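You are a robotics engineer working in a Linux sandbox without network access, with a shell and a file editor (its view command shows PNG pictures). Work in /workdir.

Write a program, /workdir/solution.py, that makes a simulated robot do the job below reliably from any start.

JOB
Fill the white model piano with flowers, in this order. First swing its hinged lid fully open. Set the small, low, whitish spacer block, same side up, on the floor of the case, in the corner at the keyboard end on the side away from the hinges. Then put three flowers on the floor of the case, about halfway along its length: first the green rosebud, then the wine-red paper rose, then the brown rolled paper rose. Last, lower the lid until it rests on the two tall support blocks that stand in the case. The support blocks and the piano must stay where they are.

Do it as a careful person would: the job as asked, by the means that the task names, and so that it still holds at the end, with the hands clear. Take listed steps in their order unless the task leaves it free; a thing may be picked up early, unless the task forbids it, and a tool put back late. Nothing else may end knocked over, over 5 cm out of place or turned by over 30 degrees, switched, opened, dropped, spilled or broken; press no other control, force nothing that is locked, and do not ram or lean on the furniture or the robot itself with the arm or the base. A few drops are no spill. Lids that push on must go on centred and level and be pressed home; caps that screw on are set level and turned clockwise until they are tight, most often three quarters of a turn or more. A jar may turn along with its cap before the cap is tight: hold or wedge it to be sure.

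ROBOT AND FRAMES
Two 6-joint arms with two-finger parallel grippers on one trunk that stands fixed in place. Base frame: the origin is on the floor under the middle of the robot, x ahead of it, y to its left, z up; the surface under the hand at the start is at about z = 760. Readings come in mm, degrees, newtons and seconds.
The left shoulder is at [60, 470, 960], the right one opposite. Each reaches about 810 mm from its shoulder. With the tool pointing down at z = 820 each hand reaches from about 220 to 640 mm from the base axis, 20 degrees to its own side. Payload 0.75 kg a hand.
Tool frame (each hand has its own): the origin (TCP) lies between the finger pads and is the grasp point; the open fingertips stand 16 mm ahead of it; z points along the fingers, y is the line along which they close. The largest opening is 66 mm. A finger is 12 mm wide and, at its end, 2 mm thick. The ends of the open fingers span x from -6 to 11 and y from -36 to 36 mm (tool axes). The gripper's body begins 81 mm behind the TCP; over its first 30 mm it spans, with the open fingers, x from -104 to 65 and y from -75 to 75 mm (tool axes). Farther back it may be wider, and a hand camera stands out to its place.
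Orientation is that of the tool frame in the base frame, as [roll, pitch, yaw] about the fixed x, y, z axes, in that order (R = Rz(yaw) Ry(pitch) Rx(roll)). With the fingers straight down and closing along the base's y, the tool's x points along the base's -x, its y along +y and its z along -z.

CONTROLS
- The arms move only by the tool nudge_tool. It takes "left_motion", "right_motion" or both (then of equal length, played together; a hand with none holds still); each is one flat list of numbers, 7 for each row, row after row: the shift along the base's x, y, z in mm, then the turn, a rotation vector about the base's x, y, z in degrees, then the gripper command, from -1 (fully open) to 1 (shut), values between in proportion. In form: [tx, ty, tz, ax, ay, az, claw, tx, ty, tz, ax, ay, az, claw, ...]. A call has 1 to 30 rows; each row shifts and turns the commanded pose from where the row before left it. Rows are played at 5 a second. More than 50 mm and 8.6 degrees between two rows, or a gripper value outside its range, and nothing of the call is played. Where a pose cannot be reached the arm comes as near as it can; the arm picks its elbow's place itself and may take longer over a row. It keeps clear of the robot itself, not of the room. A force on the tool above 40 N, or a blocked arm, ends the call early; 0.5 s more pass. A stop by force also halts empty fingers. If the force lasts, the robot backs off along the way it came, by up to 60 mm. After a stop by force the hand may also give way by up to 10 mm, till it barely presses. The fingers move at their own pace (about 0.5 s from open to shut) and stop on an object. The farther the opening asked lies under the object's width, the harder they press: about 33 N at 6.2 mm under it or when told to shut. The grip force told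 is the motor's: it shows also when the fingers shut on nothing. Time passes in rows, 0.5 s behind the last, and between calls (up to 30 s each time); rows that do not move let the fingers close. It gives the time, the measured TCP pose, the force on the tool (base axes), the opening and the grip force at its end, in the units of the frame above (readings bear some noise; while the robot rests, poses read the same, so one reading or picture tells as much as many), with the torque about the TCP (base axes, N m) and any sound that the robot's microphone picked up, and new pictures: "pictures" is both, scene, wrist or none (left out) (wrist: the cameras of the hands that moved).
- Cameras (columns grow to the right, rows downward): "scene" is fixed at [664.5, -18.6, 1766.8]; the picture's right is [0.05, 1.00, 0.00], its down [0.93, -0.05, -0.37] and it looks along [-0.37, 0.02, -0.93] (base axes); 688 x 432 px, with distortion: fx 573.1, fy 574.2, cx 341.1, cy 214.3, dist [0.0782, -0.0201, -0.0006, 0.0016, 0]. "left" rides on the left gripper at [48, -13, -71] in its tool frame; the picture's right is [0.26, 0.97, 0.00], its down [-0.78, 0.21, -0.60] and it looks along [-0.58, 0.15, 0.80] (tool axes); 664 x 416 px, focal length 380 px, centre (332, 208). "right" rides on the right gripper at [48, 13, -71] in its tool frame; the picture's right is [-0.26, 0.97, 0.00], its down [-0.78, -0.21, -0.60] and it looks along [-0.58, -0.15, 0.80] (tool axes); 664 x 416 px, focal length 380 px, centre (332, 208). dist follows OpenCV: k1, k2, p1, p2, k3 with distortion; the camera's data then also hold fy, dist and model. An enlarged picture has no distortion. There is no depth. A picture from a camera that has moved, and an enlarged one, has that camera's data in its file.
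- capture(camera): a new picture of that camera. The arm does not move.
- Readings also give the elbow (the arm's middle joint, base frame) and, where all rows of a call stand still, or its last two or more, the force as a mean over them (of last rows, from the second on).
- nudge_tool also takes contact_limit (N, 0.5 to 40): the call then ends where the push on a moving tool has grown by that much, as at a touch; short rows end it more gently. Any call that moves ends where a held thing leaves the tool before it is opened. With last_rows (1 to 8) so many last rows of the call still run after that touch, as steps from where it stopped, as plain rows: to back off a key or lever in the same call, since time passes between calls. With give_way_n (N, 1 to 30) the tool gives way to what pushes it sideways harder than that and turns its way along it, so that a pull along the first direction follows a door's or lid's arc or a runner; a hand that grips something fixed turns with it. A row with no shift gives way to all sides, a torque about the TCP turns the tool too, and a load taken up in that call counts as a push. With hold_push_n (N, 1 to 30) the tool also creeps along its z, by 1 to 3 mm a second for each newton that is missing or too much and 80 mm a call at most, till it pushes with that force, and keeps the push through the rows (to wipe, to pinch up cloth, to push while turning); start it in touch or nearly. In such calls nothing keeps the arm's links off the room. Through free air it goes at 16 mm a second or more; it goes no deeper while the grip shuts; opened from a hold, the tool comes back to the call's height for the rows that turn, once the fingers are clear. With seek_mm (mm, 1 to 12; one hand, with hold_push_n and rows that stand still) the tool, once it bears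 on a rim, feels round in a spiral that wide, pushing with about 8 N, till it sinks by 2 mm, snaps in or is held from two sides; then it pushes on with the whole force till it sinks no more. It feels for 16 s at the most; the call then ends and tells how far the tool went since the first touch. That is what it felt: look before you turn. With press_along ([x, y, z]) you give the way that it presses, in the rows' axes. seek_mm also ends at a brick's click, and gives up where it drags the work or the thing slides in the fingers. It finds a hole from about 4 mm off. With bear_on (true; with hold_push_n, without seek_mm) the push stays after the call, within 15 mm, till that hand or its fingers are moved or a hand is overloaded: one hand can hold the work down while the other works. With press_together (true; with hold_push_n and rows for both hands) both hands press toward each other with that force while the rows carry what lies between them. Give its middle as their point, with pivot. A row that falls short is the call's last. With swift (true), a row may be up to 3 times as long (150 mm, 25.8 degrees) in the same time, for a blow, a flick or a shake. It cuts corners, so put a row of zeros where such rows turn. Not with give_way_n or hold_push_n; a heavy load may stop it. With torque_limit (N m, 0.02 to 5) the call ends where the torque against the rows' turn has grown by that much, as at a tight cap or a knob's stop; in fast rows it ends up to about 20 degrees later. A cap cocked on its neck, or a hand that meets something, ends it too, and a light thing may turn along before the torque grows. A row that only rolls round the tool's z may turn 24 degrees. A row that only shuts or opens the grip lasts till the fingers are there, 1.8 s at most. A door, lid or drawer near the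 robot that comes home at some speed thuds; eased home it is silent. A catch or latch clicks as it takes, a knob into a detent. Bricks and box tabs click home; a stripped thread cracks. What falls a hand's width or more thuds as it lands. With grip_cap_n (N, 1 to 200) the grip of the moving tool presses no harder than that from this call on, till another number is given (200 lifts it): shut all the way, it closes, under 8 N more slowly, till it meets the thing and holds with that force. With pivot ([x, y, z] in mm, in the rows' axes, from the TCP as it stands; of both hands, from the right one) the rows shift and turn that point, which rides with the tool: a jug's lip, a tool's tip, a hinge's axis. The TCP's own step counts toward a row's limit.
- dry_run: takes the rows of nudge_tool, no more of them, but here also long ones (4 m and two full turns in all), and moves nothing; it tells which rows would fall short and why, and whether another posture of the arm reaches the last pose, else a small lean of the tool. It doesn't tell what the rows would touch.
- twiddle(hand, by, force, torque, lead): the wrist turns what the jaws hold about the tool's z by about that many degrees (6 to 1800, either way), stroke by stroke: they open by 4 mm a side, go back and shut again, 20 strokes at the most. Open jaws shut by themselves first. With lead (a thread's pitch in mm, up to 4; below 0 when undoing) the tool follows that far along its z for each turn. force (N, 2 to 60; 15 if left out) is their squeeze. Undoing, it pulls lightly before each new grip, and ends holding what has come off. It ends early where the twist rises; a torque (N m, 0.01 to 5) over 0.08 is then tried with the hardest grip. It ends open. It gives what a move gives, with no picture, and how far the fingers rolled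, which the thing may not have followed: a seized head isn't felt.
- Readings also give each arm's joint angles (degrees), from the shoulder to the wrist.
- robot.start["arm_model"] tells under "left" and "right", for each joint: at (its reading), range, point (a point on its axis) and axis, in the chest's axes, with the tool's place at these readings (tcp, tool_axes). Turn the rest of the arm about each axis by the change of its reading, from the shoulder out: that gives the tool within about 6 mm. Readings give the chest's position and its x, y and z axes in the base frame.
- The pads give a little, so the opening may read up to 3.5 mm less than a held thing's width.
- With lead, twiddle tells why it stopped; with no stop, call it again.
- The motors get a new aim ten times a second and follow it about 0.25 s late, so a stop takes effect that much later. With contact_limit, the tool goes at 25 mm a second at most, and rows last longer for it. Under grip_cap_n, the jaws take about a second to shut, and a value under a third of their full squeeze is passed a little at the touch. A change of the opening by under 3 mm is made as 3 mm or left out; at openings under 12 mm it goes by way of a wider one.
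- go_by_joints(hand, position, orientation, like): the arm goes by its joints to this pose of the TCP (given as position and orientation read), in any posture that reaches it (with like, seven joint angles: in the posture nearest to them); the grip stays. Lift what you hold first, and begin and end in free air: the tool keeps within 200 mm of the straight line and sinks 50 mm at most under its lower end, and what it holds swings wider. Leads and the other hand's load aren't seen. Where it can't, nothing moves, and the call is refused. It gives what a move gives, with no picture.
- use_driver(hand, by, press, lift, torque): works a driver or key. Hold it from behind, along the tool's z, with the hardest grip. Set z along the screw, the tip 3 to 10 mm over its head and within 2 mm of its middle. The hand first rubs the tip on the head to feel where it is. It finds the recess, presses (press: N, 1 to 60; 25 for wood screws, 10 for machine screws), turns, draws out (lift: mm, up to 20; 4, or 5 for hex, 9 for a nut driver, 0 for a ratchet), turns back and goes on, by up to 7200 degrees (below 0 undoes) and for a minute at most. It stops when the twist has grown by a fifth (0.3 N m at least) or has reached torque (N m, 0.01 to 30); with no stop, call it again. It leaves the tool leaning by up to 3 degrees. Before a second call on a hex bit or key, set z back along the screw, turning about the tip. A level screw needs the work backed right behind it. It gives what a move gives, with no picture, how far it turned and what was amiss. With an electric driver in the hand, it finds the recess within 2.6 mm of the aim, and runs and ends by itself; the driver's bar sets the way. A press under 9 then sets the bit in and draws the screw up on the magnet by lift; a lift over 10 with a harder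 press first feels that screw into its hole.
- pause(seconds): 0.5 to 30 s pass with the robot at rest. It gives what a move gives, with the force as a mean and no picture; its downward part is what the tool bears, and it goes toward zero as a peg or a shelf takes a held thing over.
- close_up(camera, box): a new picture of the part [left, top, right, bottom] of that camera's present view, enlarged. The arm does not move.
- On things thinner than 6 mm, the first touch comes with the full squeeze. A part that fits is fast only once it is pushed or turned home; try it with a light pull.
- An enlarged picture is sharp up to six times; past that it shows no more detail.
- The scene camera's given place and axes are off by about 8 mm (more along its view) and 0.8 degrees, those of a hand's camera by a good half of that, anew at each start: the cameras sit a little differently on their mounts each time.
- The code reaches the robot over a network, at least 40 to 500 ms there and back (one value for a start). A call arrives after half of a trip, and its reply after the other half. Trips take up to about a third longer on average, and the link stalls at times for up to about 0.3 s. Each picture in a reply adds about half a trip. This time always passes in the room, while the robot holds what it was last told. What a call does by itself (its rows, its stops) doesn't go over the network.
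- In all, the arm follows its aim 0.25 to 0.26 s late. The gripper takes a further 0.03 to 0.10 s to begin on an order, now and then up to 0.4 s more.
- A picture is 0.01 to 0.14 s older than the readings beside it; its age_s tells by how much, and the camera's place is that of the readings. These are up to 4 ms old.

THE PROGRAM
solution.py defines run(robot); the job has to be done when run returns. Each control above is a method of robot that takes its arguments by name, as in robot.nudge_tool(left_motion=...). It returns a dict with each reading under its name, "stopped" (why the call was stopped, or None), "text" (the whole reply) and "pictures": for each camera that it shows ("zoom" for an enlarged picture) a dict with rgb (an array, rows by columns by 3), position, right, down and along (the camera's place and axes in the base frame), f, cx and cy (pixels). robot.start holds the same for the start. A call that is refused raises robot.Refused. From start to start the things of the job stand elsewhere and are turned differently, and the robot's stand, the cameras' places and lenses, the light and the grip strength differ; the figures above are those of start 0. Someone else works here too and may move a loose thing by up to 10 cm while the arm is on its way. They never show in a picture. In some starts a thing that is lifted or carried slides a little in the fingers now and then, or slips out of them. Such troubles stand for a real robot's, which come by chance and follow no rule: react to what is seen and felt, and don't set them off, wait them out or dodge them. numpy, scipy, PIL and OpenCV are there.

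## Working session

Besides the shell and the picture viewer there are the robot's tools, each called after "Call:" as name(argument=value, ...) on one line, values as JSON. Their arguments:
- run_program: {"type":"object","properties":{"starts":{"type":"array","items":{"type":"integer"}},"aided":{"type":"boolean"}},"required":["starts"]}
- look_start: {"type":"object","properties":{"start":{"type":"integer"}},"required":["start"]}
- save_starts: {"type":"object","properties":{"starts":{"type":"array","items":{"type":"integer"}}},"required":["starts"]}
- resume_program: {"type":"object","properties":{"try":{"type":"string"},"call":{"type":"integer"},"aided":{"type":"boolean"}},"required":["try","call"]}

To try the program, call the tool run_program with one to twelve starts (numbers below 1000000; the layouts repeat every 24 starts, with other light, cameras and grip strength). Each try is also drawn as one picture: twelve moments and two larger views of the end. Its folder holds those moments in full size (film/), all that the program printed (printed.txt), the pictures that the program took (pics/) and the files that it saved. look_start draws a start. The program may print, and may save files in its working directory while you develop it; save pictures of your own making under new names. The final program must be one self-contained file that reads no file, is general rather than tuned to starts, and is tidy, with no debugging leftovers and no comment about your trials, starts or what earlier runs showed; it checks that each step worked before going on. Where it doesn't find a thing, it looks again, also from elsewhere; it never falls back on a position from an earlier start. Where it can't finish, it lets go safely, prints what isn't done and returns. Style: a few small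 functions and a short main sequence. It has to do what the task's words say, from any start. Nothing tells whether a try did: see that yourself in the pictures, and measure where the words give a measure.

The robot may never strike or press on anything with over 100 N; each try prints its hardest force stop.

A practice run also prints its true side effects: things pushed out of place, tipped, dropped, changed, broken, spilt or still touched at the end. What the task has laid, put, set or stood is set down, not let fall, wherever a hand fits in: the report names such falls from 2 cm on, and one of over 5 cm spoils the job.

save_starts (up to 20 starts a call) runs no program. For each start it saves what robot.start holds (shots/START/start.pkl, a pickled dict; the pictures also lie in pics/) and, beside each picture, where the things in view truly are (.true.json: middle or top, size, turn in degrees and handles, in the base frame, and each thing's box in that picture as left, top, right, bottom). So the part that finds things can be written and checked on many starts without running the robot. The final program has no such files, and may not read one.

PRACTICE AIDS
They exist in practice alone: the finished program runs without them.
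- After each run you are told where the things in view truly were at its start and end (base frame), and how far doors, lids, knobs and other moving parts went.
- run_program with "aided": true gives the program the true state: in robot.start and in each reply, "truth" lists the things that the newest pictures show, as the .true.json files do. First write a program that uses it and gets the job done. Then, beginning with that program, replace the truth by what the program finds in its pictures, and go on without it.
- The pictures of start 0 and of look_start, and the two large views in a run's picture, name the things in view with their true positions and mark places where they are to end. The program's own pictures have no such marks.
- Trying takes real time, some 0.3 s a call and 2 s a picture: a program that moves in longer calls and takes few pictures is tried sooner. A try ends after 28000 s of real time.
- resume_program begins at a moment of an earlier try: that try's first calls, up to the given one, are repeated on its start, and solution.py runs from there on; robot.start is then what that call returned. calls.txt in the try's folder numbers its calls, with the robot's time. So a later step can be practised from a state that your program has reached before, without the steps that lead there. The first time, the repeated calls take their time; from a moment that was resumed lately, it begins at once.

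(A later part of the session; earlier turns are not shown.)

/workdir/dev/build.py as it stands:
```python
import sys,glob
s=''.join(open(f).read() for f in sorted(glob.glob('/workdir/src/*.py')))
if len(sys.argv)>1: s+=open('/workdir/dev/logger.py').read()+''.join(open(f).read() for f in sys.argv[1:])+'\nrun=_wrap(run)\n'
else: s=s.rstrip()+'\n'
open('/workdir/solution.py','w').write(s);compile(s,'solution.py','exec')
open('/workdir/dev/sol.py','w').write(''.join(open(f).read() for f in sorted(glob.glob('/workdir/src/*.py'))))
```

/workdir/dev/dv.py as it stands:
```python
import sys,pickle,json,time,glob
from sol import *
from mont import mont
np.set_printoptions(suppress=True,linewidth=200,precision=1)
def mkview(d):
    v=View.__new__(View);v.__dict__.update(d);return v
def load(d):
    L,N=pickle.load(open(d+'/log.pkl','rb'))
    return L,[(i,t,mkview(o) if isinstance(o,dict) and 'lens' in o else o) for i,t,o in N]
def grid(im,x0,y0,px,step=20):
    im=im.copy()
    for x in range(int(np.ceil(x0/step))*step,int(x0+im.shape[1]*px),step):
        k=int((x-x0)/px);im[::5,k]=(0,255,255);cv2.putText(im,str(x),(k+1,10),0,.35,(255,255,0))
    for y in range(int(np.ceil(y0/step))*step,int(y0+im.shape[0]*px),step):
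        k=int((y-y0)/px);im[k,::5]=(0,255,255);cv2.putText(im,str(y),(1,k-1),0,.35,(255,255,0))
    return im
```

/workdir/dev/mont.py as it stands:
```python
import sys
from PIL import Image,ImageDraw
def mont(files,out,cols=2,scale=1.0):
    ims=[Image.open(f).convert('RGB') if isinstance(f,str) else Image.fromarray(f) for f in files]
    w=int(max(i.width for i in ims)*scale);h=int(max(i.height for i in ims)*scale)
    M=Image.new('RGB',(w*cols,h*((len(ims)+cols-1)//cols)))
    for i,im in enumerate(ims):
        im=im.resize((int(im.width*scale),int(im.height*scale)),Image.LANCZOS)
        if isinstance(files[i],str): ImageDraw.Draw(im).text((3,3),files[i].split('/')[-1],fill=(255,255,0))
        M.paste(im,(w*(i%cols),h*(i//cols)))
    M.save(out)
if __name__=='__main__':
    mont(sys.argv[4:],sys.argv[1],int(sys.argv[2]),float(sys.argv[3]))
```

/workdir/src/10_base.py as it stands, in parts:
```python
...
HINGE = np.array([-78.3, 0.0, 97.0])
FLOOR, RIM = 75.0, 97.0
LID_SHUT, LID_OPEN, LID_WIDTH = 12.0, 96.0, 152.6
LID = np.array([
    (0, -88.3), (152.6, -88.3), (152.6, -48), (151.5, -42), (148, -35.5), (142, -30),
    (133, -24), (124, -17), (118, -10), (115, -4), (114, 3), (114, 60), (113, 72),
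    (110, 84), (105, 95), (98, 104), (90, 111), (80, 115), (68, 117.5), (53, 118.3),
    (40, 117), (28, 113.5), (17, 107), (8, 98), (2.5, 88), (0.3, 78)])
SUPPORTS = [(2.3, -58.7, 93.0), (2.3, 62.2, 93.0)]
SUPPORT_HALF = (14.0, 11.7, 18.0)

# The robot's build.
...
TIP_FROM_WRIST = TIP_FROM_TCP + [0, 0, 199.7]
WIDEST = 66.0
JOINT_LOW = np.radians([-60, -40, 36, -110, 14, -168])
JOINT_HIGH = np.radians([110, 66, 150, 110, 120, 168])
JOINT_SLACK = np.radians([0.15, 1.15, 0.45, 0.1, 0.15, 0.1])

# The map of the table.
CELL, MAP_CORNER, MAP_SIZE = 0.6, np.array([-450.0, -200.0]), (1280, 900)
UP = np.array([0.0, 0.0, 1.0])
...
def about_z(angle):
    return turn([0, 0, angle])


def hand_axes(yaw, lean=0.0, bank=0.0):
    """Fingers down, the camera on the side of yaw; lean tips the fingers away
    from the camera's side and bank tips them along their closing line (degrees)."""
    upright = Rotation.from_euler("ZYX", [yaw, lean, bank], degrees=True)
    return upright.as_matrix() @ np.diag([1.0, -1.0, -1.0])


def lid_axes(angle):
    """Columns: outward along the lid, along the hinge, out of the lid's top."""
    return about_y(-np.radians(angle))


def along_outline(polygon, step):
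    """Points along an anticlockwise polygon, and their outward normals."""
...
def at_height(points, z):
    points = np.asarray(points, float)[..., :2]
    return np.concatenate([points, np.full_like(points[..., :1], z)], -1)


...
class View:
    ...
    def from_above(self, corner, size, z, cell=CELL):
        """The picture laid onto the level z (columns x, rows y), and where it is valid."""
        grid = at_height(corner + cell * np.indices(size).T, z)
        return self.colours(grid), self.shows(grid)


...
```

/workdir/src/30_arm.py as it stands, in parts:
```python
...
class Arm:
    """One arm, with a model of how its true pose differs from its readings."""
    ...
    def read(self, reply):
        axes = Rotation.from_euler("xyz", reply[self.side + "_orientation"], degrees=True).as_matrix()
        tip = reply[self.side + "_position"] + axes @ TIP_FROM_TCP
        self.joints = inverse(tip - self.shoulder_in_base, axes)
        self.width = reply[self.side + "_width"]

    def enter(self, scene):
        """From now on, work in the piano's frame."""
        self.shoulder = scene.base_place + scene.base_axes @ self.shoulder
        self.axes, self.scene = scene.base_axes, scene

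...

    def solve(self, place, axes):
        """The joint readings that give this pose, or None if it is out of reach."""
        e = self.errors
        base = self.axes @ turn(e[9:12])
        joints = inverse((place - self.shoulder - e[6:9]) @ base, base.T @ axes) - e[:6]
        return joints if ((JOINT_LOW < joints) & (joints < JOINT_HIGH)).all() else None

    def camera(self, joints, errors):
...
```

View /workdir/start0/pics/000_scene.png

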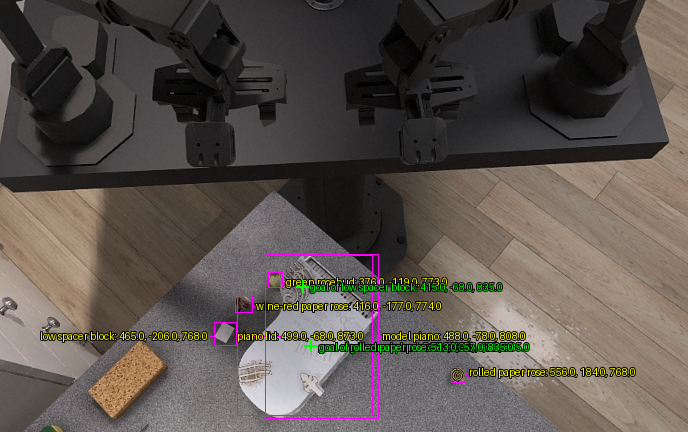

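```bash
cd /workdir && ls runs/010_start3 runs/010_start3/pics runs/010_start3/film shots/0 shots/0/pics view; cat runs/010_start3/out.txt | cut -c1-250; cat shots/0/pics/*scene.true.json
```

```text
runs/010_start3:
calls.txt
film
film.png
log.pkl
out.txt
pics
printed.txt
solution.py

runs/010_start3/film:
00_0s.png
01_7s.png
02_17s.png
03_23s.png
04_30s.png
05_36s.png
06_51s.png
07_57s.png
08_65s.png
09_70s.png
10_84s.png
11_84s.png

runs/010_start3/pics:
000_left.json
000_left.png
000_right.json
000_right.png
000_scene.json
000_scene.png
004_scene.json
004_scene.png
005_zoom.json
005_zoom.png
006_zoom.json
006_zoom.png
007_zoom.json
007_zoom.png
008_zoom.json
008_zoom.png
009_zoom.json
009_zoom.png
010_zoom.json
010_zoom.png
011_zoom.json
011_zoom.png
012_zoom.json
012_zoom.png
013_zoom.json
013_zoom.png
016_right.json
016_right.png
019_right.json
019_right.png
021_right.json
021_right.png
030_right.json
030_right.png
032_right.json
032_right.png
035_right.json
035_right.png
037_right.json
037_right.png
040_right.json
040_right.png
042_right.json
042_right.png
045_right.json
045_right.png
046_zoom.json
046_zoom.png
048_right.json
048_right.png
051_right.json
051_right.png
056_zoom.json
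056_zoom.png
057_zoom.json
057_zoom.png
058_zoom.json
058_zoom.png

shots/0:
pics
start.pkl

shots/0/pics:
000_left.json
000_left.png
000_left.true.json
000_right.json
000_right.png
000_right.true.json
000_scene.json
000_scene.png
000_scene.true.json

view:
a.png
b.png
m0.png
m1.png
m2.png
m3.png
[1]   move right 8 to [ 360.  -441.8 1100. ] err [-0.6  0.4  0.6] q [  6. -10.  90.  -0.  99.   6.] F [-1.4, -0.4, 1.2] w 66.0 slack [0.15, 1.15, 0.45]
[2]   move left 14 to [ 360.   441.8 1100. ] err [-0.1  0.1 -0.5] q [ -6. -10.  90.   0.  99.  -6.] F [-3.9, 0.1, -4.0] w 66.0 slack [0.15, 1.15, 0.45]
[12] [ -88.8 -110.1  999.7] [ 275.9 -400.2 -760. ] 0.7753846153846153
[12] [ -88.7 -110.2  999.7]
[12]   look right True cam surprise [ 6.6 -4.4 -2. ] tip [219.8 -58.8 335.5] moved [ 2.5 -5.3 -1.3] res [-0.  0.  0.]
[13]   move right 9 to [150.  60. 200.] err [-0.1  0.5 -2.9] q [ 34.  18.  82.  -1.  83. -12.] F [6.7, 5.5, 2.4] w 66.0 slack [0.13, 1.07, 0.41]
[14]   look right True cam surprise [ 0.3 -1.  -0.7] tip [150.7  60.1 196.3] moved [ 0.8 -0.5 -0.8] res [-0.  0.  0.]
[15]   move right 13 to [140.   0. 170.] err [0.6 2.7 1.1] q [ 40.   9. 101.   2.  57.  83.] F [1.6, 2.1, 1.1] w 66.0 slack [0.13, 1.08, 0.47]
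[16]   look right True cam surprise [3.8 1.5 0.7] tip [143.7   2.9 171.6] moved [3.3 0.3 0.5] res [-0.1 -0.1 -0.1]
[16] [ 44.7  13.  -87.3] True [ 42.7  12.8 -87.3]
[17]   move right 4 to [ 68.8 -64.  157.6] err [ 0.8 -0.3 -5.1] q [ 50.  15. 103.  -6.  32.  98.] F [1.8, 1.8, -2.0] w 40.1 slack [0.13, 0.99, 0.47]
[18]   look right True cam surprise [-0.7 -2.1 -0.6] tip [ 68.7 -65.  152.3] moved [-0.9 -0.7 -0.3] res [-0.   0.   0.1]
[19]   move right 1 to [ 68.8 -64.  157.6] err [-0.9  0.8  2.2] q [ 49.  14. 103.  -6.  31.  98.] F [5.4, 4.9, 0.2] w 40.1 slack [0.12, 0.92, 0.47]
[20]   move right 1 to [ 68.8 -64.  157.6] err [ 0.8 -0.7  1.1] q [ 49.  14. 103.  -5.  31.  97.] F [-2.8, -4.5, -3.1] w 40.1 slack [0.12, 0.92, 0.47]
[21]   move right 1 to [ 68.8 -64.  157.6] err [-0.4  0.4  0.1] q [ 49.  14. 103.  -5.  31.  98.] F [-1.4, 0.4, -2.5] w 40.1 slack [0.12, 0.92, 0.47]
[22]   move right 5 to [ 43.6 -64.  120.3] err [ 0.8 -1.7 -0.1] q [ 49.  22. 100.  -6.  27.  98.] F [-1.4, -1.7, -3.2] w 40.1 slack [0.12, 0.92, 0.48]
[23]   move right 18 to [-28.6 -64.  221.9] err [-0.8  0.2  1.9] q [49. 23. 81. -6. 34. 97.] F [3.5, 4.1, 3.6] w 40.1 slack [0.12, 0.92, 0.48]
[24]   look right True cam surprise [ 1.  -0.1 -0.9] tip [-29.  -63.8 222.7] moved [ 0.4 -0.3 -1.2] res [-0.2  0.   0.1]
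[24] TRUTH [(60.3, [522.0, -45.0, 915.0]), (None, [488.0, -78.0, 808.0])]
[25]   move right 3 to [ -8.6 -64.  210.4] err [-0.2  0.9 -4.7] q [49. 21. 88. -6. 30. 97.] F [1.2, 1.9, -3.3] w 40.1 slack [0.12, 1.05, 0.38]
[26]   look right True cam surprise [ 0.1 -0.1  0.2] tip [ -8.7 -63.2 206. ] moved [0.  0.  0.3] res [-0.2  0.1  0. ]
[26] TRUTH [(48.6, [514.0, -53.0, 908.0]), (None, [488.0, -78.0, 808.0])]
[27]   move right 12 to [-81.7 -64.  221.7] err [-0.1 -0.2  1.4] q [48. 32. 69. -5. 32. 96.] F [6.8, 8.3, 1.9] w 40.1 slack [0.12, 1.05, 0.33]
[28]   look right True cam surprise [ 1.   0.1 -0.3] tip [-81.2 -64.3 222.3] moved [ 0.5 -0.1 -0.7] res [-0.4  0.  -0. ]
[28] TRUTH [(84.4, [541.0, -26.0, 923.0]), (None, [488.0, -78.0, 808.0])]
[29]   move right 2 to [-89.1 -64.  220. ] err [ 2.1 -0.7 -2.4] q [48. 33. 68. -5. 32. 96.] F [-9.2, -7.8, -4.7] w 40.1 slack [0.12, 1.05, 0.33]
[30]   look right True cam surprise [ 0.4 -0.1  0.1] tip [-87.  -64.6 217.7] moved [ 0.1 -0.1 -0.1] res [-0.3  0.1 -0. ]
[30] TRUTH [(87.4, [544.0, -24.0, 923.0]), (None, [488.0, -78.0, 808.0])]
[31]   move right 2 to [-94.5 -64.  218.5] err [-1.3 -0.3  1.2] q [48. 35. 66. -6. 30. 97.] F [10.1, 11.8, 3.3] w 40.1 slack [0.12, 1.05, 0.33]
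[32]   look right False cam surprise [0. 0. 0.] tip [-95.8 -64.3 219.6] moved [0. 0. 0.] res [0. 0. 0.]
[32] TRUTH [(93.8, [549.0, -19.0, 923.0]), (None, [488.0, -78.0, 808.0])]
[33]   move right 1 to [-98.1 -64.  217.4] err [0.8 0.2 0.2] q [48. 35. 66. -6. 30. 96.] F [5.0, 5.7, 1.6] w 40.1 slack [0.12, 1.05, 0.33]
[34]   look right False cam surprise [0. 0. 0.] tip [-97.1 -63.7 217.8] moved [0. 0. 0.] res [0. 0. 0.]
[34] TRUTH [(93.6, [549.0, -19.0, 923.0]), (None, [488.0, -78.0, 808.0])]
[35]   move right 6 to [-65.3 -64.  244.6] err [-0.2  1.3 -1.5] q [48. 27. 75. -7. 29. 97.] F [-2.7, -2.5, -4.0] w 40.1 slack [0.12, 1.07, 0.34]
[36]   look right False cam surprise [0. 0. 0.] tip [-65.6 -62.8 243.4] moved [0. 0. 0.] res [0. 0. 0.]
[36] TRUTH [(96.0, [551.0, -17.0, 923.0]), (None, [488.0, -78.0, 808.0])]
[38]   move right 6 to [ 40.   0. 200.] err [-0.9 -0.   3.3] q [41. 32. 59.  1. 81. 85.] F [-4.3, -2.2, -2.2] w 40.1 slack [0.12, 1.08, 0.26]
[39]   look right True cam surprise [ 0.1 -0.1  0.1] tip [ 38.6   0.  203.7] moved [-0.1 -0.   0.3] res [-0.1  0.1 -0. ]
[40]   move right 11 to [ 20.   0. 160.] err [-0.   0.7 -0.9] q [ 38.  31.  72.  10.  62. 149.] F [4.4, 3.3, 1.2] w 40.1 slack [0.12, 1.09, 0.25]
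[41]   look right True cam surprise [-0.1  0.1  0.7] tip [ 19.8   0.9 159.4] moved [-0.2  0.2  0.2] res [-0.1 -0.  -0.3]
[42]   move right 5 to [100.   0. 260.] err [-0.6 -0.6  2.1] q [ 37.  11.  82.  10.  71. 149.] F [1.3, 1.7, 0.5] w 40.1 slack [0.12, 1.09, 0.25]
[43]   move right 17 to [345.1 168.9 339.2] err [0.7 1.3 1.7] q [  5. -10.  91.  -0.  99.   5.] F [2.6, 1.3, 2.6] w 40.1 slack [0.12, 1.09, 0.25]
[46] [ 1.   0.3 -0.1 -0.  -2.7  0.9] [14.6  0.3 -0.9] [ 0.  -0.2  0. ] [-0.5 -0.4 -1. ] [-0.4  0.3  0.1]
[46] real 93 cpu 16
{"time_s": 0.0, "things": [{"name": "piano lid", "centre": [499.0, -68.0, 873.0], "handles": [[395.0, -80.0, 889.0]], "moves": "turns", "axis": [-0.71, 0.71, 0.0], "pivot": [569.0, -48.0, 857.0], "now": 11.9, "shut_open": [12.0, 96.0], "box": [237, 255, 372, 415]}, {"name": "low spacer block", "centre": [465.0, -206.0, 768.0], "size": [28.0, 24.0, 16.0], "yaw": 151.0, "tilt": 0, "foot_top_z": [760.0, 776.0], "box": [214, 322, 236, 345]}, {"name": "piano case front corner", "top": [415.0, -68.0, 835.0], "size": [52.0, 52.0], "yaw": -135.0}, {"name": "green rosebud", "centre": [376.0, -119.0, 773.0], "size": [25.0, 27.0, 26.0], "yaw": -112.0, "tilt": 0, "foot_top_z": [760.0, 786.0], "box": [268, 272, 282, 287]}, {"name": "piano case", "top": [513.0, -57.0, 835.0], "size": [80.0, 90.0], "yaw": -135.0}, {"name": "wine-red paper rose", "centre": [416.0, -177.0, 774.0], "size": [29.0, 39.0, 28.0], "yaw": -46.0, "tilt": 0, "foot_top_z": [760.0, 788.0], "box": [235, 295, 252, 312]}, {"name": "rolled paper rose", "centre": [556.0, 184.0, 768.0], "size": [25.0, 24.0, 15.0], "yaw": 31.0, "tilt": 0, "foot_top_z": [760.0, 775.0], "box": [451, 367, 465, 382]}, {"name": "tall support block", "centre": [530.0, -124.0, 853.0], "size": [28.0, 23.0, 36.0], "yaw":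 -135.0, "tilt": 0, "foot_top_z": [835.0, 871.0]}, {"name": "model piano", "centre": [488.0, -78.0, 808.0], "size": [155.0, 235.0, 97.0], "yaw": -135.0, "tilt": 0, "foot_top_z": [760.0, 857.0], "box": [265, 254, 378, 418]}]}
```

```bash
cd /workdir && python3 dev/mont.py view/a.png 3 0.8 runs/010_start3/pics/016_right.png runs/010_start3/pics/021_right.png runs/010_start3/pics/030_right.png runs/010_start3/pics/045_right.png runs/010_start3/pics/048_right.png runs/010_start3/pics/051_right.png runs/010_start3/pics/056_zoom.png runs/010_start3/pics/057_zoom.png runs/010_start3/pics/006_zoom.png
```

```text
(no output)
```

View /workdir/view/a.png

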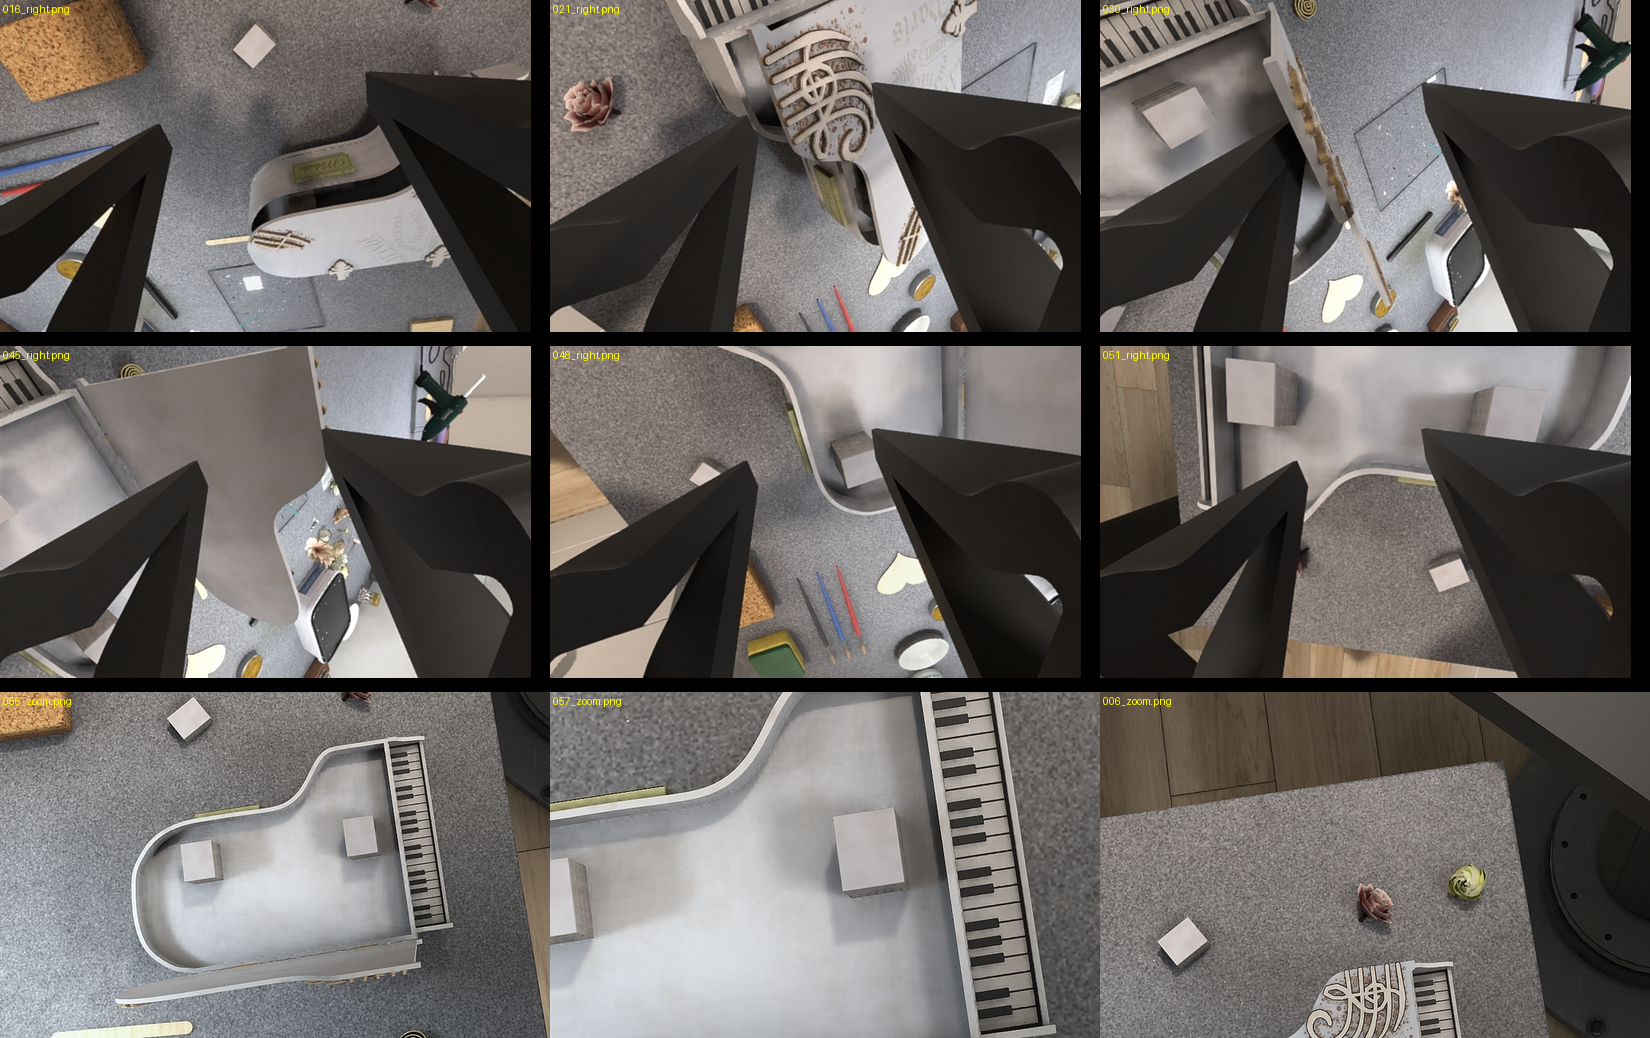

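```bash
cd /workdir && cat > dev/lay.py <<'E'
import json,pickle,numpy as np
def rz(a): a=np.radians(a);return np.array([[np.cos(a),-np.sin(a),0],[np.sin(a),np.cos(a),0],[0,0,1]])
NAMES=['low spacer block','green rosebud','wine-red paper rose','rolled paper rose']
def frame(things):
    p=[t for t in things if t['name']=='model piano'][0]
    return np.array(p['centre'][:2]+[760.]),rz(p['yaw']),p['yaw']
def layout(s):
    T={}
    for c in('left','right','scene'):
        for t in json.load(open(f'/workdir/shots/{s}/pics/000_{c}.true.json'))['things']: T[t['name']]=t
    o,R,yaw=frame(T.values())
    st=pickle.load(open(f'/workdir/shots/{s}/start.pkl','rb'))
    return st,o,R,{n:((np.array(T[n]['centre'])-o)@R,(T[n]['yaw']-yaw+180)%360-180) for n in NAMES if n in T}
if __name__=='__main__':
  for s in range(24):
    st,o,R,T=layout(s)
    sh=[(np.add(st['chest position'],st['arm_model'][k]['point'][1])-o)@R for k in('right','left')]
    print(s,'cam',((st['pictures']['scene']['position']-o)@R).round().astype(int).tolist(),*[x[:2].round().astype(int).tolist() for x in sh],'|',*[T[n][0][:2].round().astype(int).tolist()+[int(T[n][1])] if n in T else None for n in NAMES])
E
python3 dev/lay.py
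```

```text
0 cam [-167, 83, 1007] [580, -25] [-85, -690] | [107, 74, -74] [108, -50, 23] [121, 19, 89] [-233, -137, 166]
1 cam [-18, 7, 989] [580, -75] [-85, -740] | [149, 21, 151] [122, -121, -14] [147, -35, 109] [-116, -69, 132]
2 cam [218, 29, 997] [630, -25] [-35, -690] | [132, 40, -151] [130, -120, 128] [135, -45, -17] [-172, -97, 7]
3 cam [-79, -116, 1014] [580, -25] [-85, -690] | [132, 75, -58] [145, -138, -131] [138, -66, 114] [-161, -71, -102]
4 cam [9, 169, 1023] [580, -26] [-85, -690] | [122, 71, 22] [145, -69, -163] [113, 13, -90] [-263, -117, 82]
5 cam [-181, -196, 993] [630, -25] [-35, -689] | [114, 60, -124] [113, -106, 150] [116, 0, -122] [-187, -110, 176]
6 cam [-98, 87, 949] [580, -26] [-85, -690] | [122, 69, 37] [141, -113, 148] [140, 6, 134] [-58, -168, -127]
7 cam [-68, 36, 986] [580, -26] [-85, -690] | [140, 33, -116] [135, -148, -21] [144, -25, 145] [-149, -98, -160]
8 cam [-56, -78, 1390] [580, -26] [-85, -690] | [139, 48, 108] [118, -121, -124] [116, -37, -82] [-231, -115, -18]
9 cam [-258, -195, 1019] [580, -26] [-85, -690] | [111, 53, -38] [125, -98, 22] [136, -25, -110] [-281, -89, 88]
10 cam [-13, -12, 1040] [580, -25] [-85, -690] | [115, 54, 30] [135, -146, 56] [129, -40, 114] [-231, -144, 154]
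11 cam [-171, -75, 991] [580, -25] [-85, -690] | [109, 55, -38] [118, -145, -60] [148, -24, 21] [-176, -136, 115]
12 cam [76, 68, 999] [580, -26] [-85, -690] | [119, -44, 49] [112, -136, 102] [139, 21, -18] [-144, -14, -69]
13 cam [-41, 1, 992] [580, -25] [-85, -690] | [127, 51, 63] [120, -104, -50] [116, -37, -75] [-129, -135, 36]
14 cam [-116, 132, 975] [580, -26] [-85, -690] | [107, 74, 104] [117, -52, 114] [137, 10, 167] [-179, -93, -70]
15 cam [-96, 24, 963] [580, -26] [-85, -690] | [105, -7, 74] [96, -165, 10] [124, -108, -68] [-127, -126, -143]
16 cam [-20, -209, 1044] [580, -25] [-85, -690] | [132, -28, 104] [88, -163, 150] [126, -81, -83] [-256, -98, -102]
17 cam [-26, -197, 986] [580, -26] [-85, -690] | [115, 66, -72] [132, -62, 8] [121, -1, -149] [-80, -151, -44]
18 cam [71, -77, 1371] [580, -25] [-85, -690] | [107, 45, 162] [87, -163, 10] [145, -37, -94] [-178, -157, -14]
19 cam [-27, 119, 963] [580, -25] [-85, -690] | [128, 62, 134] [123, -72, -106] [132, -19, -180] [-113, -105, 107]
20 cam [25, -47, 1060] [580, -25] [-85, -690] | [140, 69, 0] [122, -108, -130] [120, 14, -9] [-281, -122, -158]
21 cam [37, -92, 1041] [580, -25] [-85, -690] | [122, 73, -95] [67, -149, 57] [128, -105, 177] [-225, -106, -50]
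22 cam [-177, -90, 1024] [580, -75] [-85, -740] | [115, 67, 111] [43, -153, 67] [134, -146, -27] [-207, -128, 30]
23 cam [-67, -190, 1050] [580, -25] [-85, -690] | [140, 59, 159] [106, -147, -97] [111, -9, -159] [-255, -45, -120]
```

```bash
cd /workdir && cat > src/20_room.py <<'E'
# ---------------------------------------------------------------- things and room

# size: length, width and height. tint: red, yellow and lightness against the table.
Kind = namedtuple("Kind", "name size tint squeeze goal zone")
CORNER, MIDDLE = ((30, -75), (60, -44)), ((-68, -36), (2, 42))
SPACER = Kind("spacer block", (28, 23.5, 16), (0.0, 0.0, 0.5), 12, (44, -55.5), CORNER)
BUD = Kind("green rosebud", (26, 26, 26), (0.0, 0.27, 0.3), 5, (-28, -20), MIDDLE)
RED = Kind("wine-red paper rose", (39, 29, 28), (0.26, 0.05, -0.4), 5, (-16, 20), MIDDLE)
ROLLED = Kind("rolled paper rose", (24, 24, 15), (0.11, 0.36, -0.15), 5, (-52, 14), MIDDLE)

# foot: the point under its middle. yaw: the direction of its length, in degrees.
Thing = namedtuple("Thing", "kind foot yaw")


def prism(polygon, low, high, step=4.0):
    """Points on the sides of an upright prism."""
    ring = along_outline(np.array(polygon, float), step)[0]
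    return np.vstack([at_height(ring, z) for z in np.arange(high, low, -12.0)])


def rectangle(middle, length, width, yaw=0.0):
    corners = np.array([(-1, -1), (1, -1), (1, 1), (-1, 1)]) * (length, width) / 2
    return middle[:2] + corners @ about_z(np.radians(yaw))[:2, :2].T


def inside(polygon, points):
    """Whether points lie within a polygon, seen from above."""
    x, y, crossings = points[..., 0], points[..., 1], 0
    for (x0, y0), (x1, y1) in zip(polygon, np.roll(polygon, -1, 0)):
        if y0 != y1:
            crossings = crossings + (((y0 > y) != (y1 > y)) & (x < x0 + (y - y0) * (x1 - x0) / (y1 - y0)))
    return crossings % 2 == 1


def piano_points(lid_angle):
    """Points on the case, keyboard, support blocks and lid."""
    grid = np.mgrid[0:LID_WIDTH:8, -88:120:8].reshape(2, -1).T
    sheet = np.vstack([grid[inside(LID, grid)], along_outline(LID, 4)[0], HINGE_TABS])
    outer, normals = along_outline(CASE, 3)
    return np.vstack([
        prism(CASE, 30, RIM, 6), at_height(outer - WALL * normals, RIM),
        at_height(outer - WALL * normals, FLOOR + 10), prism(KEYBOARD, 30, FLOOR + 10, 6),
        *[prism(rectangle(np.array(middle), *SUPPORT[:2]), FLOOR, FLOOR + SUPPORT[2]) for middle in SUPPORTS],
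        *[HINGE + at_height(sheet, face) @ lid_axes(lid_angle).T for face in (0, 6)]])


def thing_points(thing):
    length, width, height = thing.kind.size
    if thing.kind is SPACER:
        return prism(rectangle(thing.foot, length, width, thing.yaw), thing.foot[2], thing.foot[2] + height)
    angles = np.radians(np.arange(0, 360, 15))
    ring = np.c_[length * np.cos(angles), width * np.sin(angles)] / 2
    shell = np.vstack([at_height(ring * size, height * level) for size, level in ((1, 0.3), (1, 0.7), (0.6, 1))])
    return thing.foot + shell @ about_z(np.radians(thing.yaw)).T


def clearance(points, pose, opening):
    """The least distance from the hand at this pose to the points or the table."""
    place, axes = pose
    x, y, back = ((points - place) @ axes).T
    y, back = np.abs(y), -back
    finger = np.max([opening / 2 - y, (y - opening / 2 - 2 - np.minimum(0.45 * back, 25)) * 0.91,
                     (x - 5 - 0.3 * back) * 0.95, (-x - 5 - 0.38 * back) * 0.93, -back, back - 90], 0)
    gaps = [finger.min()]
    for x0, x1, half, near, far in HAND_BOXES:
        gaps.append(np.max([x0 - x, x - x1, y - half, near - back, back - far], 0).min())
        gaps.append(place[2] + min(x0 * axes[2, 0], x1 * axes[2, 0]) - half * abs(axes[2, 1]) - near * axes[2, 2])
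    return min(gaps)


E
python3 - <<'E'
import re
p='/workdir/src/10_base.py';s=open(p).read()
s=s.replace('''SUPPORTS = [(2.3, -58.7, 93.0), (2.3, 62.2, 93.0)]
SUPPORT_HALF = (14.0, 11.7, 18.0)
''','''HINGE_TABS = [(-15, -55), (-15, -43), (-15, 37), (-15, 49)]
CASE, WALL = LID + HINGE[:2], 3.3
KEYBOARD = np.array([(-77, -117), (75, -117), (75, -88), (-77, -88)])
SUPPORTS, SUPPORT = [(2.3, -58.7), (2.3, 62.2)], (28.0, 23.5, 36.0)
''')
s=s.replace('''WIDEST = 66.0
''','''WIDEST = 66.0
# The hand's body: from and to along its x, half width, from and to behind the fingertips.
HAND_BOXES = [(-33, 33, 75, 87, 115), (-107, 0, 25, 95, 140), (0, 62, 35, 80, 120), (-35, 35, 35, 87, 260)]
''')
open(p,'w').write(s)
E
cat > src/40_plan.py <<'E'
# ---------------------------------------------------------------- planning

def raised(pose, height):
    return pose[0] + height * UP, pose[1]


def drawn_back(pose, distance):
    return pose[0] - distance * pose[1][:, 2], pose[1]


def holding(kind, foot, yaw, lean):
    """The hand's pose when it holds a thing that stands at this foot."""
    axes, middle = hand_axes(yaw, lean), kind.size[2] / 2
    tips = 1.5 + 0.35 * middle + 5 * abs(np.sin(np.radians(lean)))
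    return foot + middle * UP + axes[:, 2] * (middle - tips) / -axes[2, 2], axes


def best_release(arm, points, kind, feet, lean, width):
    """The roomiest way to set a thing down at one of these feet: (room, foot, pose)."""
    best = (-np.inf, None, None)
    yaws = (0, 10, -10, 90, -90) if kind is SPACER and feet[0][2] else range(-180, 180, 15)
    for foot in feet:
        around = points[points[:, 2] < foot[2] + 70]
        beside = np.linalg.norm((around - foot)[:, :2], axis=1).min() - kind.size[0] / 2
        detour = 0.1 * np.linalg.norm(foot - feet[0])
        for yaw in yaws:
            pose = holding(kind, foot, yaw, lean)
            if min(beside + 2, AMPLE) - detour > best[0] and arm.reaches(pose, raised(pose, HOVER)):
                room = min(beside + 2, AMPLE, clearance(points, pose, width + LET_GO)) - detour
                best = max(best, (room, foot, pose), key=lambda option: option[0])
    return best


def grasps(arm, points, thing):
    """The ways in which the arm can take a thing: (room, lean, width, pose)."""
    length, width, _ = thing.kind.size
    turns = {SPACER: (0, 90, 180, 270), RED: (0, 15, -15, 180, 165, 195)}.get(thing.kind, range(0, 360, 15))
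    for lean in range(-35, 50, 5):
        for twist in turns:
            pose = holding(thing.kind, thing.foot, thing.yaw + twist, lean)
            across = length if twist % 180 == 90 else width
            if arm.reaches(pose, drawn_back(pose, HOVER), raised(pose, 30)):
                yield clearance(points, pose, across + STRADDLE), lean, across, pose


E
python3 - <<'E'
p='/workdir/src/30_arm.py';s=open(p).read()
s=s.replace('''    def solve(self, place, axes):
        """The joint readings that give this pose, or None if it is out of reach."""''','''    def solve(self, place, axes, spare=0.0):
        """The joint readings that give this pose, or None if it is out of reach."""''')
s=s.replace('''        return joints if ((JOINT_LOW < joints) & (joints < JOINT_HIGH)).all() else None
''','''        return joints if ((JOINT_LOW + spare < joints) & (joints < JOINT_HIGH - spare)).all() else None

    def reaches(self, *poses):
        return all(self.solve(*pose, spare=0.07) is not None for pose in poses)
''')
open(p,'w').write(s)
p='/workdir/src/10_base.py';s=open(p).read()
s=s.replace('''# The map of the table.''','''# Handling: the distance from which a hand looks before it closes in, the room that is ample
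# round it, and how much wider than a thing it opens to take it and to let it go.
HOVER, AMPLE, STRADDLE, LET_GO = 45.0, 9.0, 20.0, 8.0

# The map of the table.''')
open(p,'w').write(s)
E
cat > dev/p1.py <<'E'
from dv import *
from lay import layout,NAMES
from types import SimpleNamespace as NS
def arms(s):
    st,o,R,T=layout(s)
    rob=NS(start=st);sc=NS(base_place=-o@R,base_axes=R.T)
    A=[Arm(rob,k) for k in('right','left')]
    for a in A:a.enter(sc)
    th={k:Thing(k,at_height(T[n][0],0),T[n][1]+(90 if k is RED else 0)) for k,n in zip((SPACER,BUD,RED,ROLLED),NAMES)}
    plat=sc.base_place+np.array([(190,y,z) for y in range(-400,400,10) for z in(840,865,890)])@sc.base_axes.T
    return A,th,plat
def yl(pose):
    a=pose[1]@np.diag([1.,-1,-1]);return np.round(Rotation.from_matrix(a).as_euler('ZYX',degrees=True)[:2]).astype(int).tolist()
if __name__=='__main__':
  for s in range(24):
    A,th,plat=arms(s);out=[]
    for lid in(12,96):
        P=np.vstack([piano_points(lid),plat])
        G=[g for g in grasps(A[1],P,th[ROLLED])]
        g=max(G,key=lambda g:min(g[0],12)-.1*abs(g[1])) if G else None
        out.append(g and (round(g[0]),yl(g[3]),np.degrees(A[1].solve(*g[3])).round().astype(int).tolist()))
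    print(s,th[ROLLED].foot[:2].round(),*out,len(list(grasps(A[0],P,th[ROLLED]))))
  print(len(P))
E
python3 dev/build.py dev/x1.py && cd dev && time python3 p1.py
```

```text
0 [-233. -137.] (39, [166, 0], [-30, 58, 50, 0, 72, 119]) (39, [166, 0], [-30, 58, 50, 0, 72, 119]) 0
1 [-116.  -69.] (7, [-123, 45], [-33, 60, 58, -51, 40, 79]) (3, [-123, 45], [-33, 60, 58, -51, 40, 79]) 6
2 [-172.  -97.] (24, [52, -10], [-29, 62, 42, -9, 70, -123]) (22, [52, -10], [-29, 62, 42, -9, 70, -123]) 0
3 [-161.  -71.] (13, [63, -15], [-35, 60, 47, -10, 61, -139]) (20, [48, -20], [-32, 60, 47, -18, 62, -118]) 0
4 [-263. -117.] (82, [82, -5], [-27, 60, 44, -2, 71, -153]) (81, [82, -5], [-27, 60, 44, -2, 71, -153]) 0
5 [-187. -110.] (25, [71, -5], [-29, 61, 44, -3, 71, -144]) (25, [71, -5], [-29, 61, 44, -3, 71, -144]) 0
6 [ -58. -168.] (14, [68, -15], [-46, 38, 90, -9, 38, -152]) (16, [-112, 10], [-47, 41, 83, -5, 47, 23]) 38
7 [-149.  -98.] (17, [35, -15], [-34, 58, 51, -15, 66, -108]) (17, [35, -15], [-34, 58, 51, -15, 66, -108]) 0
8 [-231. -115.] (63, [42, -5], [-29, 62, 42, -5, 74, -115]) (63, [42, -5], [-29, 62, 42, -5, 74, -115]) 0
9 [-281.  -89.] (69, [88, -15], [-25, 60, 46, -6, 60, -155]) (69, [88, -15], [-25, 60, 46, -6, 60, -155]) 0
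10 [-231. -144.] (63, [154, 0], [-30, 55, 55, 0, 70, 131]) (57, [154, 0], [-30, 55, 55, 0, 70, 131]) 0
11 [-176. -136.] (15, [130, 0], [-36, 54, 57, 0, 69, 149]) (15, [130, 0], [-36, 54, 57, 0, 69, 149]) 0
12 [-144.  -14.] (10, [-114, 45], [-32, 59, 59, -50, 33, 72]) (6, [-114, 45], [-32, 59, 59, -50, 33, 72]) 0
13 [-129. -135.] (12, [-174, 10], [-37, 54, 58, -11, 69, 96]) (12, [-174, 5], [-39, 54, 58, -5, 69, 92]) 0
14 [-179.  -93.] (18, [80, -5], [-35, 62, 42, -2, 72, -160]) (13, [80, -5], [-35, 62, 42, -2, 72, -160]) 0
15 [-127. -126.] (13, [7, -15], [-35, 57, 53, -16, 72, -82]) (13, [22, -15], [-35, 53, 60, -16, 64, -95]) 0
16 [-256.  -98.] (72, [78, -10], [-27, 61, 44, -5, 67, -148]) (74, [78, -10], [-27, 61, 44, -5, 67, -148]) 0
17 [ -80. -151.] (12, [76, -15], [-44, 41, 85, -6, 40, -161]) (15, [-134, 15], [-41, 44, 79, -15, 48, 57]) 23
18 [-178. -157.] (29, [-14, 0], [-35, 51, 64, 0, 65, -66]) (29, [-14, 0], [-35, 51, 64, 0, 65, -66]) 0
19 [-113. -105.] (16, [-163, 20], [-35, 59, 49, -21, 70, 89]) (13, [17, -30], [-31, 60, 51, -32, 70, -82]) 3
20 [-281. -122.] (84, [67, -5], [-25, 62, 42, -4, 73, -136]) (84, [67, -5], [-25, 62, 42, -4, 73, -136]) 0
21 [-225. -106.] (52, [70, -5], [-30, 61, 43, -3, 72, -145]) (44, [70, -5], [-30, 61, 43, -3, 72, -145]) 0
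22 [-207. -128.] (54, [60, -15], [-30, 61, 44, -12, 65, -131]) (54, [60, -15], [-30, 61, 44, -12, 65, -131]) 0
23 [-255.  -45.] (47, [90, -25], [-28, 61, 47, -10, 48, -158]) (47, [90, -25], [-28, 61, 47, -10, 48, -158]) 0
2910
real	0m5.703s
user	0m4.735s
sys	0m0.339s
```

```bash
cd /workdir/dev && cat > p2.py <<'E'
from p1 import *
import sol
st=layout(0)[0];print(st['arm_model']['left']['range'],st['arm_model']['left']['at'])
for s in(0,1,2):
    A,th,plat=arms(s);P=piano_points(96)
    print(s,np.degrees(A[1].joints))
    for y in(-30,-15,0,15,30):
        row=[]
        for x in(-50,-35,-20,-5):
            b=max((best_release(A[1],P,ROLLED,[np.array([x,y,FLOOR])],l,24) for l in range(-35,50,5)),key=lambda b:b[0])
            row.append(f'{b[0]:5.0f} {str(yl(b[2]) if b[2] else ""):12}')
        print(y,*row)
E
python3 p2.py
```

```text
[[-175.0, 175.0], [-104.0, 70.0], [0.0, 0.0], [2.0, 178.0], [-175.0, 175.0], [-105.0, 126.0], [-175.0, 175.0]] [60.45, 19.24, 0.0, 53.63, 0.06, 107.76, 60.34]
0 [-60.5  19.2  53.7  -0.  107.7 -60.4]
-30    -6 [-60, 35]       -6 [120, -30]      -9 [105, -35]      -0 [-75, 30]   
-15    -7 [-60, 40]       -9 [-75, 40]       -3 [-75, 35]       -5 [-90, 35]   
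0   -13 [-90, 45]       -8 [-75, 45]        1 [105, -35]       2 [-90, 35]   
15   -13 [-90, 45]       -8 [-75, 45]       -5 [-75, 45]        2 [-90, 40]   
30   -12 [-90, 45]      -12 [-90, 45]      -12 [-90, 45]      -11 [-90, 45]   
1 [-61.3  27.5  40.4   0.  112.8 -61.3]
-30   -10 [-75, 45]       -8 [-75, 45]      -10 [-90, 40]       -5 [-90, 45]   
-15   -14 [-90, 45]      -14 [-105, 45]     -11 [-90, 45]       -5 [-90, 45]   
0  -inf               -inf               -inf               -inf             
15  -inf               -inf               -inf               -inf             
30  -inf               -inf               -inf               -inf             
2 [-60.7  21.8  49.5   0.  109.3 -60.7]
-30    -3 [135, -35]      -4 [135, -35]      -4 [-60, 30]       -0 [105, -35]  
-15    -1 [-45, 45]        1 [-60, 35]        0 [-60, 35]       -1 [105, -30]  
0    -6 [-60, 45]        2 [-60, 40]        1 [105, -35]       2 [-90, 35]   
15   -11 [-60, 45]       -8 [-75, 45]       -1 [-75, 40]        2 [-90, 40]   
30   -12 [-90, 45]      -11 [-75, 45]      -11 [-75, 45]      -11 [-90, 45]   
```

```bash
cd /workdir/dev && cat > p3.py <<'E'
from p1 import *
import sol
sol.AMPLE=20
A,th,plat=arms(2);P=piano_points(96);R=A[0]
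P=P[(P[:,2]>74)]
rng=np.random.default_rng(int(sys.argv[1]))
def ev(v,show=False):
    pts=P;sc=[]
    for k,(x,y,yaw,lean) in zip((BUD,RED,ROLLED),v.reshape(3,4)):
        foot=np.array([x,y,FLOOR]);pose=holding(k,foot,yaw,lean)
        if not R.reaches(pose,raised(pose,45)): return -50
        around=pts[pts[:,2]<145];beside=np.linalg.norm((around-foot)[:,:2],axis=1).min()-k.size[0]/2
        c=clearance(pts,pose,k.size[1]+LET_GO)
        head=22+(x-6+78.3)*.2126-k.size[2];zone=min(x+72.5,7.5-x,y+42,48-y)-k.size[0]/2
        sc+=[beside+2,c-.15*max(0,abs(lean)-20),head*2+4,zone+5]
        if show: print(k.name,np.round([x,y,yaw,lean]),np.round([beside,c,head,zone],1))
        pts=np.vstack([pts,thing_points(Thing(k,foot,yaw))])
    sc=np.array(sc);return -np.log(np.exp(-sc).sum())
res=[]
for t in range(14):
    V=[np.c_[rng.uniform(-60,-5,3),rng.uniform(-30,35,3),rng.choice([0,180],3)+rng.uniform(-50,50,3),[20]*3] for _ in range(100)]
    for v in V: v[:,3]*=np.sign(np.cos(np.radians(v[:,2])))
    v=max((v.ravel() for v in V),key=ev);b=ev(v)
    for i in range(1300):
        w=v+rng.normal(size=12)*np.tile([1,1,3,1],3)*(5 if i<600 else 1.5)*(rng.random(12)<.3);e=ev(w)
        if e>b:v,b=w,e
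    res.append((b,v))
for b,v in sorted(res,key=lambda r:-r[0])[:3]: print(round(b,1));ev(v,True)
E
(OMP_NUM_THREADS=1 python3 p3.py 1 > /tmp/a1 & OMP_NUM_THREADS=1 python3 p3.py 2 > /tmp/a2; wait; cat /tmp/a1 /tmp/a2)
```

```text
-50
-50
-50
-50
-50
-50
```

```bash
cd /workdir/dev && sed -i 's/\[20\]\*3/rng.uniform(20,45,3)/; s/arms(2)/arms(int(sys.argv[1]))/' p3.py && (OMP_NUM_THREADS=1 python3 p3.py 0 > /tmp/a1 & OMP_NUM_THREADS=1 python3 p3.py 2 > /tmp/a2; wait; cat /tmp/a1 /tmp/a2)
```

```text
4.1
green rosebud [-50. -27. 153. -30.] [12.2  6.9  0.8  2.2]
wine-red paper rose [-36.  19. 148. -22.] [15.8  5.9  1.8  9.1]
rolled paper rose [-6. -5. -2. 20.] [ 7.   6.1 21.   2. ]
3.9
green rosebud [-43.  14. -23.  35.] [18.5  9.1  2.2 16.2]
wine-red paper rose [-32. -23. 152. -17.] [ 5.7  5.1  2.5 -0.3]
rolled paper rose [ -6.  14. 157. -19.] [12.4  6.1 21.1  1.6]
3.6
green rosebud [-46.   8.  28.  34.] [15.8  7.4  1.6 13.5]
wine-red paper rose [-13.  -8.  13.  25.] [4.3 6.9 6.6 0.9]
rolled paper rose [-25.  30. 230. -20.] [ 6.1  4.3 17.1  5.7]
1.4
green rosebud [-11.  29. -55.  34.] [8.6 3.7 9.  5.6]
wine-red paper rose [-42. -15. 211. -33.] [13.2  7.8  0.4  7.6]
rolled paper rose [ -5. -12.   9.  20.] [ 6.6  4.  21.2  0.8]
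1.2
green rosebud [-49.  21. 153. -32.] [13.3  7.9  1.1 11. ]
wine-red paper rose [-40. -22. 150. -31.] [11.4  2.9  0.8  0.5]
rolled paper rose [-15.  16. -28.  30.] [ 8.8  6.8 19.1 10.7]
1.1
green rosebud [-21. -12.  22.  27.] [23.4  5.7  6.9 15.7]
wine-red paper rose [-49.   6. -25.  34.] [ 0.8  5.2 -1.   4.4]
rolled paper rose [-2.  6. 13. 21.] [ 1.4  4.2 21.9 -2.1]
```

```bash
cd /workdir/dev && cat > t9.py <<'E'
from dv import *
L,N=load('../runs/010_start3')
Z=[v for i,t,v in N if t=='zoom']
ref=Z[-1]
c=np.array([-420,-260.]);size=(1200,800);im=np.zeros((800,1200,3),np.uint8)
for v in Z[1:9]:
    v.place,v.axes=ref.place,ref.axes
    r,ok=v.from_above(c,size,0);im[ok]=r[ok]
mont([grid(im,c[0],c[1],.6,50)],'../view/a.png',1)
E
python3 t9.py
```

```text
(no output)
```

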